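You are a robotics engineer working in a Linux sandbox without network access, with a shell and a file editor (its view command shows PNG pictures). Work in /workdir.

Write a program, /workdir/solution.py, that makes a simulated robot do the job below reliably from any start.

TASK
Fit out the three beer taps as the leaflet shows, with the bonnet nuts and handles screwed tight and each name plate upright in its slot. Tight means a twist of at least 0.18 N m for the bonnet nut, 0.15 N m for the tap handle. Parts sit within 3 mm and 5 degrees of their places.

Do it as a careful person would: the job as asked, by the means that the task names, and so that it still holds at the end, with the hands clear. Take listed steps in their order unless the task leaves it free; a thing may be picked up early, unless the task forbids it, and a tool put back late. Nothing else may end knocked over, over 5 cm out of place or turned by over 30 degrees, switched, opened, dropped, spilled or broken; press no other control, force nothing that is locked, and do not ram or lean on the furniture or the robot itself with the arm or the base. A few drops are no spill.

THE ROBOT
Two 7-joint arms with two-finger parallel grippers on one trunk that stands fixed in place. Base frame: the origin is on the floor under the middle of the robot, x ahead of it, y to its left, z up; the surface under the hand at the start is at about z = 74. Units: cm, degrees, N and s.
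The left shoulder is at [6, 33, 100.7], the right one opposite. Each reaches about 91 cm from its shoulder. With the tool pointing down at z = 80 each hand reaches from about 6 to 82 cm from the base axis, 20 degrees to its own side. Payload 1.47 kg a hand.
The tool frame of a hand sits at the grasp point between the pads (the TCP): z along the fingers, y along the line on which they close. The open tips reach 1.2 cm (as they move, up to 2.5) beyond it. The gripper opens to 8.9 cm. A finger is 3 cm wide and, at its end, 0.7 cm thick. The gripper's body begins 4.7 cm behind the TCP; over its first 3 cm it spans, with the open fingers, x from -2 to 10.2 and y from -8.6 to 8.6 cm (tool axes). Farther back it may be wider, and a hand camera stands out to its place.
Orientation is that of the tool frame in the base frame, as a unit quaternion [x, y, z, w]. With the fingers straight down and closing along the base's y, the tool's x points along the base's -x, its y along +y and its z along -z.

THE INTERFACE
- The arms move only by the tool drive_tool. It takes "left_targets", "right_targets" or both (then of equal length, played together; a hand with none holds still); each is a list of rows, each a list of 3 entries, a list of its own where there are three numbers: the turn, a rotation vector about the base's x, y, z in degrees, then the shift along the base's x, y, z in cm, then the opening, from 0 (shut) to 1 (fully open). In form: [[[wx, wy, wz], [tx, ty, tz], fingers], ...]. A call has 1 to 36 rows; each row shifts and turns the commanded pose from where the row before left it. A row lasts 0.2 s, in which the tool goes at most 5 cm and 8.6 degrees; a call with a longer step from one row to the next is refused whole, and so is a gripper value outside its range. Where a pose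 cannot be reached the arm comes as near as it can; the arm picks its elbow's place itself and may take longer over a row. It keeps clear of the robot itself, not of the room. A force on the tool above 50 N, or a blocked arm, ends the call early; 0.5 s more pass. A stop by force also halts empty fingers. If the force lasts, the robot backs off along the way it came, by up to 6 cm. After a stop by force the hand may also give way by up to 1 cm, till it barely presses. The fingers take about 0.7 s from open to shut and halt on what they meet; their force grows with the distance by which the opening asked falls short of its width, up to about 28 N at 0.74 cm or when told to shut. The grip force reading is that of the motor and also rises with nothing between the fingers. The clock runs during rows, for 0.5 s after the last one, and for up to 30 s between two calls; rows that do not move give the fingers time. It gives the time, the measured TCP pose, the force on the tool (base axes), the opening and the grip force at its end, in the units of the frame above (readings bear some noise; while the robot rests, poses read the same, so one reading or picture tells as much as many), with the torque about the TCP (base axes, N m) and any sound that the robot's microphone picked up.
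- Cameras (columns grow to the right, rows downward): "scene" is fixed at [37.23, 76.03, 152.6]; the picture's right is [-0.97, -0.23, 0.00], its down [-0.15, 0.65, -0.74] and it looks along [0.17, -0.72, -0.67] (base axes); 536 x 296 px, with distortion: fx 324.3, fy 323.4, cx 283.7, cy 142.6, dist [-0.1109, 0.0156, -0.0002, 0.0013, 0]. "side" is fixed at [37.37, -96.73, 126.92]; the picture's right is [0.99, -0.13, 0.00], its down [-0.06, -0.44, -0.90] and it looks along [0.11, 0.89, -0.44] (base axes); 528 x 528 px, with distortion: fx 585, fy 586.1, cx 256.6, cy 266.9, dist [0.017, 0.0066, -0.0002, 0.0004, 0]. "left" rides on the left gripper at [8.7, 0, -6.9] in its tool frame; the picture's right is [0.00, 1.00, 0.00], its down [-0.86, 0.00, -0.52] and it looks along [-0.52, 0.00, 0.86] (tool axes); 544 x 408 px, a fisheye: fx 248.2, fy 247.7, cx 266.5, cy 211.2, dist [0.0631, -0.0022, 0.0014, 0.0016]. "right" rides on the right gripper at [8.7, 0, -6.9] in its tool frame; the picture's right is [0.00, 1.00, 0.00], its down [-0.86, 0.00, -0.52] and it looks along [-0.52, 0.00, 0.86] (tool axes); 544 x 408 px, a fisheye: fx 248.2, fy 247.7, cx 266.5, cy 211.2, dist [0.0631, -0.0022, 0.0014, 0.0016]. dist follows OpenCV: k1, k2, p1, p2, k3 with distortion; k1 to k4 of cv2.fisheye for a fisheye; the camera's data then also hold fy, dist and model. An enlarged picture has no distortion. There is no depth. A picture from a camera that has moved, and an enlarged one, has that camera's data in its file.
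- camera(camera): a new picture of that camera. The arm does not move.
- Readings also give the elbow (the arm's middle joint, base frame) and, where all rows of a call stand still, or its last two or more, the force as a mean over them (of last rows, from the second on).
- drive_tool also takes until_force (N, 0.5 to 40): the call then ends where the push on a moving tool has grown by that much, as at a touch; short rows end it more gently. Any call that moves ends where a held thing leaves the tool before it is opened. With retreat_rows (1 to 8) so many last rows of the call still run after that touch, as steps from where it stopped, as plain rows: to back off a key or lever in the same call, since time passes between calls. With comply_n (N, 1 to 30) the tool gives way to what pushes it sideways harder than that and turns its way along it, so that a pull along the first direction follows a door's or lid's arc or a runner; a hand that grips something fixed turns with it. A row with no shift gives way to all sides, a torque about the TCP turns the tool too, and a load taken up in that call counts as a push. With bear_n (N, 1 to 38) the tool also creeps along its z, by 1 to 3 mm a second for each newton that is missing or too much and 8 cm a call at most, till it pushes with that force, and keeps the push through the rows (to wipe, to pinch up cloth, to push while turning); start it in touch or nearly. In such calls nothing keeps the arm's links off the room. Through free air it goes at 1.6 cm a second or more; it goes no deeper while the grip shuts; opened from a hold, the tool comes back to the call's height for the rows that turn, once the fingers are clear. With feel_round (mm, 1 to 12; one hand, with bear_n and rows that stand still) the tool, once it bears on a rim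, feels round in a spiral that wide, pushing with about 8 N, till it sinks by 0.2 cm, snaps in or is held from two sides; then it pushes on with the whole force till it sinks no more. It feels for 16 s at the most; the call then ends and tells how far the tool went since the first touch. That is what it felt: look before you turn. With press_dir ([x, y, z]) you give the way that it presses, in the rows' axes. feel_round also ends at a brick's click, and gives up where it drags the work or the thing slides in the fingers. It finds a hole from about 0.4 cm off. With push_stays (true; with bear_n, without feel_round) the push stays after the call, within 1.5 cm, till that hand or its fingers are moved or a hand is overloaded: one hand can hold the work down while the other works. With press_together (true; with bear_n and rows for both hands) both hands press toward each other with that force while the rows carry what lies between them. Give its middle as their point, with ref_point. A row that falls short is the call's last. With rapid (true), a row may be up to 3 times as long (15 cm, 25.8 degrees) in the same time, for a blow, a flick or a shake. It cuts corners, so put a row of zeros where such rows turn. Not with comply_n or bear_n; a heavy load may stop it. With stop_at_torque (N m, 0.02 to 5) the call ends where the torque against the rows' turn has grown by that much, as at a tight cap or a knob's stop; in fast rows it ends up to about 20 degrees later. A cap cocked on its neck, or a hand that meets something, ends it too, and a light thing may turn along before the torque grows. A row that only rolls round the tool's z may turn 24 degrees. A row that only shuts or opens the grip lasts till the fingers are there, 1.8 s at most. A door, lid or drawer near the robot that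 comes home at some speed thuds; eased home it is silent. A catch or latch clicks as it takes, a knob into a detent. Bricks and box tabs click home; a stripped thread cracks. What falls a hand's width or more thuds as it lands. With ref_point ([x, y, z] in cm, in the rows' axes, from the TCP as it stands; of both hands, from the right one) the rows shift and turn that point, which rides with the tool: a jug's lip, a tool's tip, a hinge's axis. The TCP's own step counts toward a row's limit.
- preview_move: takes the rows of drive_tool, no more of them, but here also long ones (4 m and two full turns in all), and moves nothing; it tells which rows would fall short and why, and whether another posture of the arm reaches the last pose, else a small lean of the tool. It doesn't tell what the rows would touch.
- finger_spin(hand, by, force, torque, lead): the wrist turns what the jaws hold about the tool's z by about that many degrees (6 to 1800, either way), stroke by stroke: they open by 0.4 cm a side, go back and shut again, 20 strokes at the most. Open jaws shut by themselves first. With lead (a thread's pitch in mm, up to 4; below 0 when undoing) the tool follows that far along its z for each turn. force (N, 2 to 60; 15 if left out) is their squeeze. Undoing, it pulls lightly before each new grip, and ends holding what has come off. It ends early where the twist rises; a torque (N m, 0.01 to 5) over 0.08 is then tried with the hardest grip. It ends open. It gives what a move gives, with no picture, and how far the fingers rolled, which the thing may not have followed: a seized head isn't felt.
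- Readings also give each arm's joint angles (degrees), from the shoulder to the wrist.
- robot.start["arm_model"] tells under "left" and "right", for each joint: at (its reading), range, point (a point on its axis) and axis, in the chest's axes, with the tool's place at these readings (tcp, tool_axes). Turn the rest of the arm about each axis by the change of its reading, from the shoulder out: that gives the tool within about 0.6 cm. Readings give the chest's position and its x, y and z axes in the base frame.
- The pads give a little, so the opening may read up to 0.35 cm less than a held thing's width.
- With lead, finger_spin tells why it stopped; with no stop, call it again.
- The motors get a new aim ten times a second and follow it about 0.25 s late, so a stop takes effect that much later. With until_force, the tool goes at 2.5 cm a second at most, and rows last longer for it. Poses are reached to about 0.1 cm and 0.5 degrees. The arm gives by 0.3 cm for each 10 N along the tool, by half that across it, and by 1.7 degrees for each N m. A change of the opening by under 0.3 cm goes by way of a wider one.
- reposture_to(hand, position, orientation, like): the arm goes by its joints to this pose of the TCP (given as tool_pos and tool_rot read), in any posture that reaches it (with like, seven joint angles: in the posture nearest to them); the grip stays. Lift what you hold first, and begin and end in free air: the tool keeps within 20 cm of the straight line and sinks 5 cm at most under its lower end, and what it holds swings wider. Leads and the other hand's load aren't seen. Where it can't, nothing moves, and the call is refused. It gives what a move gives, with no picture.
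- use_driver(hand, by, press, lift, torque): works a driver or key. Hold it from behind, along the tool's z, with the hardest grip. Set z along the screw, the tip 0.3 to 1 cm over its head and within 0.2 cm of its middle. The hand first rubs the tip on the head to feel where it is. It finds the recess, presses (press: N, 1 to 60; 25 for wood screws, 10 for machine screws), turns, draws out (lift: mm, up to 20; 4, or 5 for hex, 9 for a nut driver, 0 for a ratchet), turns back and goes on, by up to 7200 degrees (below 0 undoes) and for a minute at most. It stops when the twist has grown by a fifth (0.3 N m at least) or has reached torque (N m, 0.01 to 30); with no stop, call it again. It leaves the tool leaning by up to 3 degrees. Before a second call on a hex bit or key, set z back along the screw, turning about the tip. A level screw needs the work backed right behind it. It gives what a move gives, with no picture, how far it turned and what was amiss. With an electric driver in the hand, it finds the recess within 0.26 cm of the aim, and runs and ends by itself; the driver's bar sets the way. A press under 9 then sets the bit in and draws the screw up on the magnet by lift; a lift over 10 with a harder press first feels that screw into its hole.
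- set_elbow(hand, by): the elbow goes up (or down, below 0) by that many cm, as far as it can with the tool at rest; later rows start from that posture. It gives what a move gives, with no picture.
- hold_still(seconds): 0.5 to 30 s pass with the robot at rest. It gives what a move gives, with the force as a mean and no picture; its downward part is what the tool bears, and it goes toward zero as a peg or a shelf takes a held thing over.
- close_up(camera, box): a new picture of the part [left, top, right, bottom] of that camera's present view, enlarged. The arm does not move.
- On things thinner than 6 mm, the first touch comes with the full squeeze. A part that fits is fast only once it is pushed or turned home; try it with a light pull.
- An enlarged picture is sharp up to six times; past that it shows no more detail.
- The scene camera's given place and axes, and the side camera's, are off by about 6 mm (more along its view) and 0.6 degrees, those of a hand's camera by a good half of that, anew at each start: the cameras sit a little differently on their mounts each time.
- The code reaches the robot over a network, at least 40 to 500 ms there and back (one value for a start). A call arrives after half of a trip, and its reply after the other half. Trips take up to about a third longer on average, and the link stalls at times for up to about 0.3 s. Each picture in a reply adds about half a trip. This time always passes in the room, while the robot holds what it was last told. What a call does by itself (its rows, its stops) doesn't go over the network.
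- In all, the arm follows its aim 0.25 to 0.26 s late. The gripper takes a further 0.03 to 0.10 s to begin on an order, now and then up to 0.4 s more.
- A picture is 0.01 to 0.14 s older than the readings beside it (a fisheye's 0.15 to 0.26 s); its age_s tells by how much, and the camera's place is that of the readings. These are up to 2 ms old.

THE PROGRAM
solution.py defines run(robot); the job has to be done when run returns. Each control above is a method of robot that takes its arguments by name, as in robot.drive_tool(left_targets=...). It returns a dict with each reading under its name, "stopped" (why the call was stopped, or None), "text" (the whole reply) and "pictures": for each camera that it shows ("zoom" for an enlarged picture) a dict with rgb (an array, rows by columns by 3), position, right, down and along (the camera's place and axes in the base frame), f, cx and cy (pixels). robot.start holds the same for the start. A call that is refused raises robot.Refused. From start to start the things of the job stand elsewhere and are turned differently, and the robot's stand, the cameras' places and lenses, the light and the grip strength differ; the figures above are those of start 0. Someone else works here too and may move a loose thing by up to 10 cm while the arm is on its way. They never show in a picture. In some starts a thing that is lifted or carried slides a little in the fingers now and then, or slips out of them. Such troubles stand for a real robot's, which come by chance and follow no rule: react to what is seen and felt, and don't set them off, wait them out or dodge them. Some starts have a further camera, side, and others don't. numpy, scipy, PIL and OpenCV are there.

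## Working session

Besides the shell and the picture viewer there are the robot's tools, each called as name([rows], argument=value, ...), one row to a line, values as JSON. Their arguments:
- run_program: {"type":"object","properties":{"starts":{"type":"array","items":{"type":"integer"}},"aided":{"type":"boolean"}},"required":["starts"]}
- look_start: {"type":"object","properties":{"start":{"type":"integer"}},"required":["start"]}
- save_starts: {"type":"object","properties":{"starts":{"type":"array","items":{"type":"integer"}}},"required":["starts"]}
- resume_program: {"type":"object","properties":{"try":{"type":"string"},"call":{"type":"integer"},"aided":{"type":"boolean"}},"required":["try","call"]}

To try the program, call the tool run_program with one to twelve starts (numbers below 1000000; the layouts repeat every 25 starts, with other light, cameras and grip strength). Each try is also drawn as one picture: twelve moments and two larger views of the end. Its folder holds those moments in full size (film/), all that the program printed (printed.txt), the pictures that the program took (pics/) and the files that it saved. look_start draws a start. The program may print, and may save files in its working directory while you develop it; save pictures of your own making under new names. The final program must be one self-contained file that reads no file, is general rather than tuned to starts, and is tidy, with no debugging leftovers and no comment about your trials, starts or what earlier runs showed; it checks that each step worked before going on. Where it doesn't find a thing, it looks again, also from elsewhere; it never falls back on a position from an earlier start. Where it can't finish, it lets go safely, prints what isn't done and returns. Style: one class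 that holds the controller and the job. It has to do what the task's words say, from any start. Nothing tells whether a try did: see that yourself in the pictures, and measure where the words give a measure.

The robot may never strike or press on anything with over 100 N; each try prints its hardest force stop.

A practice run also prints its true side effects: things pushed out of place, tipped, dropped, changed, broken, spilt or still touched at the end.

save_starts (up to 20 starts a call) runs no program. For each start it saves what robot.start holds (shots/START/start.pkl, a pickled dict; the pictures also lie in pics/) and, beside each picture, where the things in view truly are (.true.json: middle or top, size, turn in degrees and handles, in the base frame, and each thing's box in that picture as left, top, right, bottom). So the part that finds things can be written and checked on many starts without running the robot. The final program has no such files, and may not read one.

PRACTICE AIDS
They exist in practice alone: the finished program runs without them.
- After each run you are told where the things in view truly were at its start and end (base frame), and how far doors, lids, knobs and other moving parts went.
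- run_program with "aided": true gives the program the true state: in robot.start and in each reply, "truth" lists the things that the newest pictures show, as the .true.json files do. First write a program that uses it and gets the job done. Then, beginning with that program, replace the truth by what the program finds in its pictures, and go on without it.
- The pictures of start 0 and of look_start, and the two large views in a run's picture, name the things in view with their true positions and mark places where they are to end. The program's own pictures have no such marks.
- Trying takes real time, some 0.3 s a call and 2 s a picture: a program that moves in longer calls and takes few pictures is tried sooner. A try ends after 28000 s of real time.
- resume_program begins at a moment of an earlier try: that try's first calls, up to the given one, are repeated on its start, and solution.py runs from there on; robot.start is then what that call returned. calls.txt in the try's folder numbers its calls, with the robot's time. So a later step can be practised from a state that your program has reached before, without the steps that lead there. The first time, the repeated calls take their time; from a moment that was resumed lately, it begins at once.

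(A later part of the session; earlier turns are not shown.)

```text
14 12s pr-15 NO(plate red [  2.5 -37. ] free 16 fixt 16) wl-30 NO(washer blue [-10.    2.1] free 0 fixt 0) nr-30 NO(collar red [-8.8 14.4] free 2 fixt 19) NO(collar green [-17.8  14.1] free 126 fixt 133) NO(collar blue [-14.5   7.5] free 60 fixt 63)
15 9s pr-15 pr30 NO(nut red [19.1 -9.3] free 115 fixt 162) nr-15 NO(collar red [-19.3  38.4] free 98 fixt 165) NO(collar green [-10.6  18.6] free 91 fixt 106) NO(collar blue [-16.3   8.1] free 86 fixt 88) hr-15 hl15
16 10s NO(collar red [-11.5  41.7] free 155 fixt 163) NO(collar green [-15.1   1.5] free 67 fixt 72) NO(collar blue [ 4.4 -3. ] free 0 fixt 0)
17 11s pr15 NO(washer green [-5.2  6.3] free 0 fixt 0) NO(collar red [-13.   42.9] free 68 fixt 164) NO(collar green [-31.   19.8] free 167 fixt 168) NO(collar blue [ 5.  16.5] free 4 fixt 4)
18 10s NO(rail None [-6.5  5. ] free 0 fixt 0) pr-15 nr-15 NO(collar red [-28.9  41.1] free 124 fixt 168) NO(collar green [ 5.3 16.2] free 2 fixt 2) NO(collar blue [-25.9   8.1] free 161 fixt 161) hl-30
19 13s pr-15 pl-45 NO(washer blue [-7.3  2.4] free 0 fixt 0) nl-15 nr-30 NO(collar red [-16.9  27.3] free 114 fixt 159) NO(collar green [-12.1   7.8] free 1 fixt 1) NO(collar blue [ 4.1 -3.9] free 0 fixt 0)
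20 14s pr-30 wl-15 NO(nut red [-7.6 -4.5] free 0 fixt 0) NO(collar red [-19.6  30.9] free 141 fixt 163) NO(collar green [-13.6  20.4] free 114 fixt 137) NO(collar blue [-18.7  14.1] free 94 fixt 143)
22 13s pr15 wl-45 NO(washer blue [-10.9  12. ] free 0 fixt 0) NO(collar red [-11.2  16.2] free 21 fixt 71) NO(collar green [-26.2   8.4] free 162 fixt 164) NO(collar blue [-8.5  6.6] free 0 fixt 0)
23 14s pr-15 pl-45 wl-15 NO(nut red [ 5.6 -5.4] free 4 fixt 20) nr-15 NO(collar red [-26.2  39.3] free 168 fixt 168) NO(collar green [-26.5  24.9] free 167 fixt 168) NO(collar blue [-28.3   4.2] free 166 fixt 166) hl-15 NO(handle blue [-7.5  7.5] free 0 fixt 0)
24 9s rr-15 pr15 pr30 nr15 nr-15 NO(collar red [-13.3  44.1] free 150 fixt 164) NO(collar green [-15.7  23.7] free 58 fixt 152) NO(collar blue [-19.  18.] free 69 fixt 154) hl-15
0 11s pr15 wr-15 NO(washer blue [-10.9 -12.3] free 0 fixt 0) NO(collar red [ 0.8 22.2] free 2 fixt 20) NO(collar green [-29.5  12. ] free 167 fixt 167) NO(collar blue [-11.8   5.4] free 11 fixt 12)
1 10s wr-15 NO(collar red [-21.4  38.1] free 82 fixt 167) NO(collar green [-17.2  28.5] free 53 fixt 160) NO(collar blue [-26.2  21.3] free 83 fixt 167) NO(handle blue [ 4.8 21.8] free 0 fixt 0)
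2 11s pr-30 NO(washer blue [-6.1  5.7] free 0 fixt 0) nr-15 NO(collar red [-0.1 42.6] free 46 fixt 46) NO(collar green [-14.2  12.9] free 56 fixt 74) NO(collar blue [-28.3  -2.1] free 166 fixt 166) hl-15
3 11s pr-15 pr30 wl-15 nr-30 NO(collar red [-12.4  13.2] free 13 fixt 35) NO(collar green [ 4.7 11.4] free 0 fixt 0) NO(collar blue [-12.7  -6.3] free 24 fixt 28)
4 10s pr15 wl-15 nl-30 NO(collar red [-18.7  42.6] free 104 fixt 166) NO(collar green [-29.2  16.2] free 167 fixt 167) NO(collar blue [-26.2 -14.7] free 166 fixt 166)
5 12s pr15 NO(washer green [-4.   3.3] free 0 fixt 0) NO(washer blue [-6.1 -6. ] free 0 fixt 0) nr-15 NO(collar red [ 2.9 48.6] free 133 fixt 133) NO(collar green [ 5.6 39.9] free 87 fixt 87) NO(collar blue [-25.9  27.9] free 103 fixt 168)
6 11s wl-15 nr-15 NO(collar red [-11.8  50.1] free 155 fixt 163) NO(collar green [-15.4  43.5] free 141 fixt 164) NO(collar blue [-20.5  32.7] free 54 fixt 164)
7 15s nr-30 NO(collar red [-17.2  34.2] free 161 fixt 162) NO(collar green [-0.1 22.2] free 19 fixt 20) NO(collar blue [-15.1   8.1] free 47 fixt 71) NO(handle green [-9.5  6.5] free 0 fixt 6)
8 11s pr-30 nr-30 NO(collar red [-20.8  21.6] free 147 fixt 162) NO(collar green [-12.1  13.2] free 29 fixt 30) NO(collar blue [-29.2  -5.7] free 161 fixt 166) hl-15
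9 16s wl-15 nl-15 NO(collar red [-14.8  35.4] free 143 fixt 161) NO(collar green [-30.4   8.7] free 167 fixt 167) NO(collar blue [-6.4  6.6] free 0 fixt 0) NO(handle green [-5.5 -3.5] free 0 fixt 0) hl-15
10 12s NO(rail None [-7.  6.] free 0 fixt 0) pr15 pr15 pr30 wl-15 wr-15 NO(collar red [-1.  51.3] free 3 fixt 157) NO(collar green [-29.2  27.9] free 168 fixt 168) NO(collar blue [-19.3  15.9] free 150 fixt 151) NO(handle red [-7.2 29.7] free 0 fixt 0) NO(handle green [ 2.5 19. ] free 9 fixt 14) hl-15
11 9s pr15 NO(collar red [-23.5  35.4] free 64 fixt 168) NO(collar green [-11.5  20.4] free 109 fixt 123) NO(collar blue [-25.3   7.5] free 151 fixt 158)
```

```bash
cd /workdir && ls && wc -l job.py && sed -n 1,420p job.py
```

```text
__pycache__
a.txt
cal.pkl
dev2.py
devjob.py
fit.py
g1.pkl
g2.pkl
geo1.py
geo2.py
job.py
lay.py
lay.txt
lib.py
mktruth.py
mont.py
off.py
parts.pkl
pics
rectg.py
runs
shots
solution.py
start0
t1.py
t10.py
t11.py
t2.py
t3.py
t4.py
t5.py
t6.py
t7.py
t8.py
t8.txt
t9.py
tri.py
truth.json
truth.py
1329 job.py
"""Fit out three beer taps: rail, name plates, ball washers, bonnet nuts, collars and handles.

Lengths are in cm, angles in degrees, and poses are 4 x 4 matrices in the base frame.
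"""
from collections import namedtuple
from types import SimpleNamespace

import cv2
import numpy as np
from scipy.ndimage import gaussian_filter1d
from scipy.spatial.transform import Rotation

HANDS = ("left", "right")
SIDE = {"left": 1, "right": -1}
X, Y, Z = np.eye(3)
FULL_OPENING = 8.88
MOUNT = np.array([8.68, 0.0, -7.0])
LENS_AXES = np.array([[0.0, 1.0, 0.0], [-0.856, 0.0, -0.517], [-0.517, 0.0, 0.856]])
REACH = 64.2

TABLE = 74.0
WORKSPACE = ((20, -65), (95, 80))
FAR = 999.0

# The block's frame has its origin on the table under its middle; the taps point along -x.
BLOCK = np.array([2.68, 16.9, 5.0])
DOWEL = np.array([0.0, 15.2, 11.2])
LEVER = np.array([-7.9, 0.0, 13.0])
TAPS = {"red": 10.0, "green": 0.0, "blue": -10.0}
PEG_BOARD = np.array([6.0, 8.0, 0.45])
PEG = np.array([3.7, 5.3, 3.0])
RACK = np.array([6.5, 9.0, 0.45])

RINGS = ("washer", "nut", "collar")

# Half sizes of the flat parts, and radius and height along the profile of the turned ones.
BOXES = {"rail": np.array([2.7, 17.4, 0.8]), "plate": np.array([0.25, 3.0, 3.0])}
PROFILES = {
    "washer": np.array([(0.52, 0), (0.84, 0), (0.84, 0.8), (0.52, 0.8), (0.52, 0)]),
    "collar": np.array([(0.55, 0), (0.92, 0), (0.92, 1.1), (0.55, 1.1), (0.55, 0)]),
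    "nut": np.array([(1.0, 0), (1.35, 0), (1.35, 1.7), (1.1, 2.0), (0.55, 2.0), (0.55, 1.0)]),
    "handle": np.array([(0.5, 0), (0.95, 0), (0.95, 1.8), (0.85, 1.8), (1.0, 2.5), (0.95, 3.0), (1.4, 7.8), (1.3, 8.8), (0.8, 9.5), (0, 9.5)])}
PLATE_CORNER = 1.8

# For each kind of part: its width between the pads, the height on it at which they hold and the least that they may
# reach, the radius of a close look, the point to watch while it is held, where its foot is put, and the push for that.
Kind = namedtuple("Kind", "width hold floor view watch seat push")
KINDS = {
    "rail": Kind(5.4, 0.8, 0.15, 12.0, Z * 1.6, np.array([0, 0, 10.0]), 12),
    "plate": Kind(6.0, 3.8, 2.3, 5.0, Z * 2.5, np.array([0, 0, 10.0]), 8),
    "washer": Kind(1.7, 0.45, 0.12, 2.5, Z * 0.4, np.array([LEVER[0], 0, 8.8]), 8),
    "nut": Kind(2.7, 0.9, 0.3, 3.0, Z * 1.0, np.array([LEVER[0], 0, 8.65]), 8),
    "collar": Kind(1.87, 0.6, 0.2, 2.5, Z * 0.5, np.array([LEVER[0], 0, 9.95]), 8),
    "handle": Kind(2.8, 8.1, 5.0, 6.0, Z * 4.5, np.array([LEVER[0], 0, 11.7]), 4)}

# For each thread: the TCP's height over the foot while turning, the pitch, the turns to the seat, and the twist asked.
Thread = namedtuple("Thread", "grip pitch turns tight")
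THREADS = {"nut": Thread(2.9, 0.108, 6.0, 0.18), "handle": Thread(8.5, 0.15, 4.3, 0.15)}

HOVER = 7.0
SLACK = 1.4

# Camera stations of the left hand (the right one's are mirrored): eye, target and the turn of the hand to prefer.
STATIONS = [((38, 42, 113), (42, 42, 74), 120), ((72, 42, 115), (70, 42, 74), 180),
            ((74, 13, 115), (70, 13, 74), 150), ((38, 11, 113), (44, 11, 74), 70)]
# The same in the block's frame.
BLOCK_STATIONS = [((-24, 6, 26), (-5, 3, 7), 60), ((2, 4, 36), (-2, 5, 10), 180), ((-10, 24, 30), (-3, 8, 10), -90)]
SEARCH_STATIONS = [((-24, 42, 36), (-18, 40, 0)), ((-24, 12, 36), (-16, 12, 0)), ((-6, 6, 36), (-6, 6, 0)),
                   ((8, 12, 38), (8, 12, 0)), ((6, 40, 38), (4, 40, 0))]

# Against the table top: hue, its spread, least and most strength, least and most brightness.
COLOURS = {
    "red": (5, 20, 0.22, 9, -9, 9), "green": (-163, 30, 0.16, 9, -9, 9), "blue": (115, 25, 0.33, 9, -9, 9),
    "orange": (-30, 20, 0.22, 9, -9, 9), "brass": (-72, 24, 0.24, 9, -9, 0), "oak": (-66, 22, 0.09, 0.3, -0.6, 9),
    "walnut": (72, 24, 0.07, 0.25, -0.9, 0.1), "steel": (120, 30, 0.09, 0.35, -0.75, 9),
    "paper": (120, 30, 0.08, 0.35, -0.4, 9), "black": (115, 55, 0.05, 0.4, -9, -0.6),
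    "pale": (0, 999, 0, 0.1, 0.2, 9), "table": (0, 999, 0, 0.06, -9, 9)}


class TapFitter:
    """The controller and the job."""

    class Setback(Exception):
        """A step did not work as planned."""

    def __init__(self, robot):
        self.robot = robot
        self.reading = robot.start
        self.shift = {hand: np.zeros(3) for hand in HANDS}
        self.mount_error = {hand: np.zeros(6) for hand in HANDS}
        self.opening = {hand: min(FULL_OPENING, self.reading[hand + "_opening"]) for hand in HANDS}
        self.lens = {hand: robot.start["pictures"][hand] for hand in HANDS}
        chest = self.pose(self.reading["chest position"], np.array(self.reading["chest axes"]).T)
        self.arm = {}
        for hand, model in robot.start["arm_model"].items():
            self.arm[hand] = SimpleNamespace(
                at=np.array(model["at"]), limits=np.array(model["range"]),
                points=self.carry(chest, np.array(model["point"])),
                axes=np.array(model["axis"]) @ chest[:3, :3].T,
                tool=chest @ self.pose(model["tcp"], np.array(model["tool_axes"]).T))
        self.table_colours = {hand: [] for hand in HANDS}
        self.hand_clouds = {}
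        self.random = np.random.default_rng(0)
        self.block = None
        self.load = {hand: None for hand in HANDS}
        self.fixtures = {"unknown": [self.box([55, 0, TABLE + 7], [35, 70, 7]), self.box([95, 0, TABLE + 13], [25, 70, 13])]}
        kinds = [(kind, colour) for kind in ("plate", "handle") for colour in TAPS] + [("rail", "oak")]
        kinds += [("washer", "orange"), ("nut", "steel"), ("collar", "black")] * 3
        self.parts = [SimpleNamespace(kind=kind, colour=colour, pose=None, fitted=False, failed=[]) for kind, colour in kinds]

    # ------------------------------------------------------------------ geometry

    @staticmethod
    def turn(vector):
        """The matrix of a rotation vector."""
        return cv2.Rodrigues(np.radians(np.asarray(vector, float)))[0]

    @staticmethod
    def turn_of(matrix):
        """The rotation vector of a matrix."""
        return np.degrees(cv2.Rodrigues(np.ascontiguousarray(matrix[:3, :3]))[0].ravel())

    @staticmethod
    def pose(position=(0, 0, 0), axes=np.eye(3)):
        matrix = np.eye(4)
        matrix[:3, :3], matrix[:3, 3] = axes, position
        return matrix

    @staticmethod
    def carry(pose, points):
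        return np.asarray(points, float) @ pose[:3, :3].T + pose[:3, 3]

    @staticmethod
    def unit(vectors):
        return vectors / np.maximum(np.linalg.norm(vectors, axis=-1, keepdims=True), 1e-9)

    def shifted(self, pose, by):
        return self.pose(pose[:3, 3] + by, pose[:3, :3])

    def downward(self, yaw, pitch=0.0, roll=0.0):
        """Tool axes with the fingers down; a positive pitch raises the camera's side."""
        return self.turn(Z * yaw) @ self.turn(X * roll) @ self.turn(Y * (180 - pitch))

    def swing(self, start, end):
        """The least rotation vector that takes one direction to another."""
        axis = np.cross(start, end)
        return self.unit(axis) * np.degrees(np.arctan2(np.linalg.norm(axis), start @ end))

    # ------------------------------------------------------------------ the arms

    def forward(self, hand, angles):
        """The tool's pose, and each joint's point and axis, at these joint angles."""
        arm = self.arm[hand]
        axes, points = np.empty((7, 3)), np.empty((7, 3))
        rotation, offset = np.eye(3), np.zeros(3)
        for i, change in enumerate(angles - arm.at):
            axes[i], points[i] = rotation @ arm.axes[i], rotation @ arm.points[i] + offset
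            step = self.turn(axes[i] * change)
            rotation, offset = step @ rotation, step @ (offset - points[i]) + points[i]
        return self.pose(offset, rotation) @ arm.tool, points, axes

    def solve(self, hand, pose, angles, rounds=6, elbow_pull=0.0):
        """Joint angles near the given ones for a pose, or None where the arm does not get there."""
        angles = np.array(angles, float)
        for _ in range(rounds):
            tool, points, axes = self.forward(hand, angles)
            error = np.r_[(pose[:3, 3] - tool[:3, 3]) / 20, np.radians(self.turn_of(pose @ np.linalg.inv(tool)))]
            if np.abs(error).max() < 0.004:
                return angles if np.linalg.norm(points[5] - points[1]) < REACH else None
            jacobian = np.vstack([np.cross(axes, tool[:3, 3] - points).T / 20, axes.T])
            inverse = jacobian.T @ np.linalg.inv(jacobian @ jacobian.T + 0.002 * np.eye(6))
            upright = np.zeros(7)
            upright[2] = -elbow_pull * np.radians(angles[2])
            step = np.degrees(inverse @ (error - jacobian @ upright) + upright)
            angles += step * min(1.0, 25 / np.abs(step).max())
        return None

    def within_limits(self, hand, angles, margin=6.0):
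        limits = self.arm[hand].limits
        return angles is not None and bool(np.all((angles > limits[:, 0] + margin) & (angles < limits[:, 1] - margin)))

    def posture(self, hand, pose, margin=10.0):
        """Joint angles for a pose with the elbow up, or None where it is out of reach."""
        arm = self.arm[hand]
        out = pose[:3, 3] - 25 * pose[:3, 2] - arm.points[1]
        if not 24 < np.linalg.norm(out) < REACH + 8:
            return None
        angles = np.array([np.degrees(np.arctan2(out[1], out[0])) * arm.axes[0, 2], 0, 0, 95, 0, 70, 0])
        tool, _, axes = self.forward(hand, angles)
        swung = self.turn(self.swing(tool[:3, 2], pose[:3, 2])) @ tool[:3, :3]
        angles[6] = self.turn_of(swung.T @ pose[:3, :3])[2] * np.sign(axes[6] @ tool[:3, 2])
        angles = self.solve(hand, pose, angles, rounds=14, elbow_pull=0.1)
        if angles is not None:
            angles[6] = (angles[6] + 180) % 360 - 180
        return angles if self.within_limits(hand, angles, margin) else None

    def line(self, start, end, extra_twist=0, step=4.5, turn=8.0):
        """Poses along a straight move, one for each row; extra_twist takes the wrist the other way round."""
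        swing = self.swing(start[:3, 2], end[:3, 2])
        twist = self.turn_of((self.turn(swing) @ start[:3, :3]).T @ end[:3, :3])[2]
        twist -= 360 * extra_twist * np.sign(twist)
        shift = end[:3, 3] - start[:3, 3]
        rows = int(max(1, np.ceil(np.linalg.norm(shift) / step), np.ceil(np.hypot(np.linalg.norm(swing), twist) / turn)))
        return [self.pose(start[:3, 3] + t * shift, self.turn(t * swing) @ start[:3, :3] @ self.turn(Z * t * twist))
                for t in np.arange(1, rows + 1) / rows]

    def trace(self, hand, poses, angles):
        """The joint angles at the end of a path, or None where the arm cannot follow it."""
        for pose in poses:
            angles = self.solve(hand, pose, angles)
            if not self.within_limits(hand, angles, margin=1.0):
                return None
        return angles

    # ------------------------------------------------------------------ moving

    def tool(self, hand):
        return self.pose(np.array(self.reading[hand + "_tool_pos"]) + self.shift[hand],
                         Rotation.from_quat(self.reading[hand + "_tool_rot"]).as_matrix())

    def joints(self, hand):
        return np.array(self.reading[hand + "_joint angles"], float)

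    def call(self, name, **arguments):
        reply = getattr(self.robot, name)(**arguments)
        if "left_tool_pos" in reply:
            self.reading = reply
        return reply

    def follow(self, hand, poses, opening=None, **options):
        """Drive from where the tool stands through the poses, one row each. Returns why the arm stopped, or None."""
        if opening is not None:
            self.opening[hand] = opening
        fingers = float(self.opening[hand] / FULL_OPENING)
        rows = [[self.turn_of(pose[:3, :3] @ last[:3, :3].T).tolist(), (pose[:3, 3] - last[:3, 3]).tolist(), fingers]
                for last, pose in zip([self.tool(hand), *poses], poses)]
        for first in range(0, len(rows), 36):
            stopped = self.call("drive_tool", **{hand + "_targets": rows[first:first + 36]}, **options)["stopped"]
            if stopped:
                return stopped
        return None

    def grip(self, hand, opening):
        self.follow(hand, [self.tool(hand)], opening)

    def creep(self, hand, goal, force=6, step=0.5):
        """A slow straight move that ends at a touch. Returns whether it met something."""
        return bool(self.follow(hand, self.line(self.tool(hand), goal, step=step, turn=3), until_force=force))

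    def settle(self, hand, goal, tolerance=0.07):
        """Take out what is left of the way to a pose."""
        for _ in range(3):
            error = np.linalg.inv(goal) @ self.tool(hand)
            if np.linalg.norm(error[:3, 3]) < tolerance and np.linalg.norm(self.turn_of(error)) < 0.6:
                return
            if self.creep(hand, goal):
                return

    def roll(self, hand, degrees, step=23.0, **options):
        """Turn the tool about its own z. Returns how far it went and whether it was stopped."""
        start, rows = self.tool(hand), max(1, int(np.ceil(abs(degrees) / step)))
        poses = [start @ self.pose(axes=self.turn(Z * degrees * (row + 1) / rows)) for row in range(rows)]
        stopped = self.follow(hand, poses, **options)
        went = self.turn_of(np.linalg.inv(start) @ self.tool(hand))[2]
        return (went - degrees / 2 + 180) % 360 - 180 + degrees / 2, bool(stopped)

    # ------------------------------------------------------------------ cameras

    def picture(self, hand, data):
        """A picture with its camera tied to the tool's reading."""
        view = SimpleNamespace(
            hand=hand, rgb=data.get("rgb"), given_axes=np.array([data["right"], data["down"], data["along"]], float),
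            focal=np.array([data["f"], data.get("fy", data["f"])]), centre=np.array([data["cx"], data["cy"]]),
            fisheye=data["dist"] if data.get("model") == "fisheye" else None,
            read_tool=self.shifted(self.tool(hand), -self.shift[hand]), opening=self.reading[hand + "_opening"])
        self.mounted(view)
        view.depth = self.hand_mask(view) * np.float32(FAR)
        return view

    def mounted(self, view, error=None, shift=None):
        """Set a view's place and axes from the calibration of its camera."""
        error = self.mount_error[view.hand] if error is None else error
        view.tool = self.shifted(view.read_tool, self.shift[view.hand] if shift is None else shift)
        view.eye = self.carry(view.tool, MOUNT + error[:3])
        view.axes = view.given_axes @ self.turn(view.tool[:3, :3] @ error[3:]).T
        return view

    def snapshot(self, hand):
        return self.picture(hand, self.call("camera", camera=hand)["pictures"][hand])

    def close_up(self, hand, point, radius):
        """An enlarged picture of the given radius round a point."""
        right, down, along = LENS_AXES @ self.tool(hand)[:3, :3].T
        view = self.picture(hand, dict(self.lens[hand], right=right, down=down, along=along))
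        size = np.array(view.rgb.shape[1::-1])
        half = int(np.clip(view.focal[0] * radius / np.linalg.norm(point - view.eye), 45, size.min() // 2))
        middle = np.clip(self.project(view, point), half, size - half).astype(int)
        box = [*(middle - half).tolist(), *(middle + half).tolist()]
        return self.picture(hand, self.call("close_up", camera=hand, box=box)["pictures"]["zoom"])

    @staticmethod
    def project(view, points):
        local = (np.asarray(points, float) - view.eye) @ view.axes.T
        if view.fisheye is None:
            scale = 1 / np.maximum(local[..., 2], 1e-3)
        else:
            radius = np.maximum(np.hypot(local[..., 0], local[..., 1]), 1e-9)
            angle = np.minimum(np.arctan2(radius, local[..., 2]), 1.6)
            scale = angle * np.polyval([*view.fisheye[::-1], 1], angle ** 2) / radius
        return local[..., :2] * scale[..., None] * view.focal + view.centre

    def viewpoints(self, eye, target):
        """Tool poses that put the camera at eye, with the target in the part of the picture that no finger hides."""
        sight = self.turn(Y * 10) @ LENS_AXES[2]
        wanted = self.unit(np.asarray(target, float) - eye)
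        base = self.turn(self.swing(sight, wanted))
        poses = [self.turn(wanted * roll) @ base for roll in range(0, 360, 20)]
        return [self.pose(eye - axes @ MOUNT, axes) for axes in poses]

    # ------------------------------------------------------------------ shapes

    def box(self, centre, half, axes=np.eye(3)):
        return SimpleNamespace(pose=self.pose(centre, axes), half=np.array(half, float), round=False)

    def rod(self, start, end, radius):
        start, end = np.array(start, float), np.array(end, float)
        length = np.linalg.norm(end - start)
        along = (end - start) / length
        axes = self.turn(self.swing(Z, along * np.copysign(1, along[2])))
        return SimpleNamespace(pose=self.pose((start + end) / 2, axes), half=np.array([radius, radius, length / 2]),
                               round=True)

    def placed(self, pose, shapes):
        return [SimpleNamespace(pose=pose @ shape.pose, half=shape.half, round=shape.round) for shape in shapes]

    def skin(self, shape, spacing):
        """Points on the surface of a shape."""
        steps = [np.linspace(-1, 1, int(np.ceil(2 * half / spacing)) + 1) for half in shape.half]
        grid = np.stack(np.meshgrid(*steps), -1).reshape(-1, 3)
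        grid = grid[np.abs(grid).max(1) > 0.999]
        if shape.round:
            grid[:, :2] = self.unit(grid[:, :2]) * np.abs(grid[:, :2]).max(1, keepdims=True)
        return self.carry(shape.pose, grid * shape.half)

    @staticmethod
    def tip(opening):
        """How far the fingertips reach beyond the TCP."""
        return np.sqrt(5.5 ** 2 - (opening / 2 - 0.9) ** 2) - 2.95

    def hand_shapes(self, opening):
        """The gripper as boxes in its tool frame; the two pads come first."""
        tip, gap = self.tip(opening), opening / 2
        outer = np.array([gap + 2.6, tip - 6.14])
        base = np.array([3.5, -9.09])
        along = self.unit(outer - base)
        elbow = base + 4.5 * along + 2.0 * np.array([along[1], -along[0]])
        shapes = [self.box([0, side * (gap + 0.35), tip - 2.1], [1.55, 0.35, 2.1]) for side in (1, -1)]
        for side in (1, -1):
            shapes.append(self.box([0, side * (gap + 1.0), tip - 2.5], [0.85, 0.3, 1.6]))
            for start, end, width in ((np.array([gap + 1.15, tip - 4.5]), outer, 1.3), (outer, elbow, 0.65),
                                      (elbow, base, 0.65)):
                middle, span = (start + end) / 2, end - start
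                shapes.append(self.box([0, side * middle[0], middle[1]], [width, 0.6, np.linalg.norm(span) / 2 + 0.45],
                                       self.turn(X * -side * np.degrees(np.arctan2(*span)))))
        return shapes + [
            self.box([0, 0, -6.3], [2.6, 5.2, 1.7]), self.box([0, 0, -9.75], [3.2, 5.1, 1.75]),
            self.box([0, 0, -13.25], [3.75, 4.7, 1.75]), self.box([-4.5, 0, -10.2], [1.4, 2.5, 2.0]),
            self.box([6.05, 0, -10.8], [2.9, 0.55, 0.55], self.turn(Y * -33)),
            self.box([9.3, 0, -8.3], [1.25, 1.25, 1.25], self.turn(Y * -31)),
            self.rod([0, 0, -15], [0, 0, -29], 4.6)]

    def hand_mask(self, view):
        """The pixels of a view that show the scene and not the hand itself."""
        mask = np.ones(view.rgb.shape[:2], np.uint8)
        for shape in self.hand_shapes(view.opening)[:11]:
            pixels = self.project(view, self.carry(view.tool, self.skin(shape, 1.0)))
            cv2.fillConvexPoly(mask, cv2.convexHull(np.clip(pixels, -5000, 5000).astype(np.int32)), 0)
        if view.fisheye is not None:
            columns, rows = np.meshgrid(*map(np.arange, mask.shape[::-1]))
            mask[np.hypot(columns - view.centre[0], rows - view.centre[1]) > 1.12 * view.focal[0]] = 0
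        grow = 2 * int(view.focal[0] * 0.035) + 1
        return cv2.erode(mask, np.ones((grow, grow), np.uint8))

    # ------------------------------------------------------------------ maps of the table

    @staticmethod
    def grid(low, high, height, cell):
        xs, ys = (np.arange(low[i], high[i], cell) for i in range(2))
        return np.stack([*np.meshgrid(xs, ys, indexing="ij"), np.full((len(xs), len(ys)), height)], -1)

    @staticmethod
    def sample(image, pixels, mode=cv2.INTER_LINEAR):
        return cv2.remap(image, pixels.astype(np.float32), None, mode, borderValue=0)

    def develop(self, view):
        """Give a view its colours against the table top: brightness, redness and blueness, as logarithms."""
        red, green, blue = cv2.split(np.log(cv2.GaussianBlur(view.rgb.astype(np.float32), (0, 0), 0.6) + 8))
        colours = cv2.merge([green, red - green, blue - green])
        pixels = self.project(view, self.grid((40, -45), (80, 45), TABLE, 1.0))
        table = self.sample(colours, pixels)[self.sample(view.depth, pixels) > 0]
        if view.fisheye is not None and view.eye[2] > 105 and len(table) > 800:
            self.table_colours[view.hand].append(np.median(table, axis=0))
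        view.colours, view.maps = colours - np.median(self.table_colours[view.hand][-5:], axis=0), {}
        return view

    def occlude(self, views, shapes, blank=False):
        """Enter shapes into the views' depth pictures, so that what they hide (with blank, all their pixels) is unseen."""
        if not shapes:
            return
        points = np.vstack([self.skin(shape, 0.4 if shape.half.max() < 20 else 0.6) for shape in shapes])
        for view in views:
            ranges = np.linalg.norm(points - view.eye, axis=1)
            pixels = np.round(self.project(view, points)).astype(int)
            inside = ((pixels >= 0) & (pixels < view.depth.shape[::-1])).all(1)
            if inside.any():
                depth = np.full(view.depth.shape, FAR, np.float32)
                np.minimum.at(depth, tuple(pixels[inside].T[::-1]), 0 if blank else ranges[inside])
                size = 2 * int(0.3 * view.focal[0] / np.percentile(ranges[inside], 10) + 0.7) + 1
                view.depth = np.minimum(view.depth, cv2.erode(depth, np.ones((size, size), np.uint8)))
```

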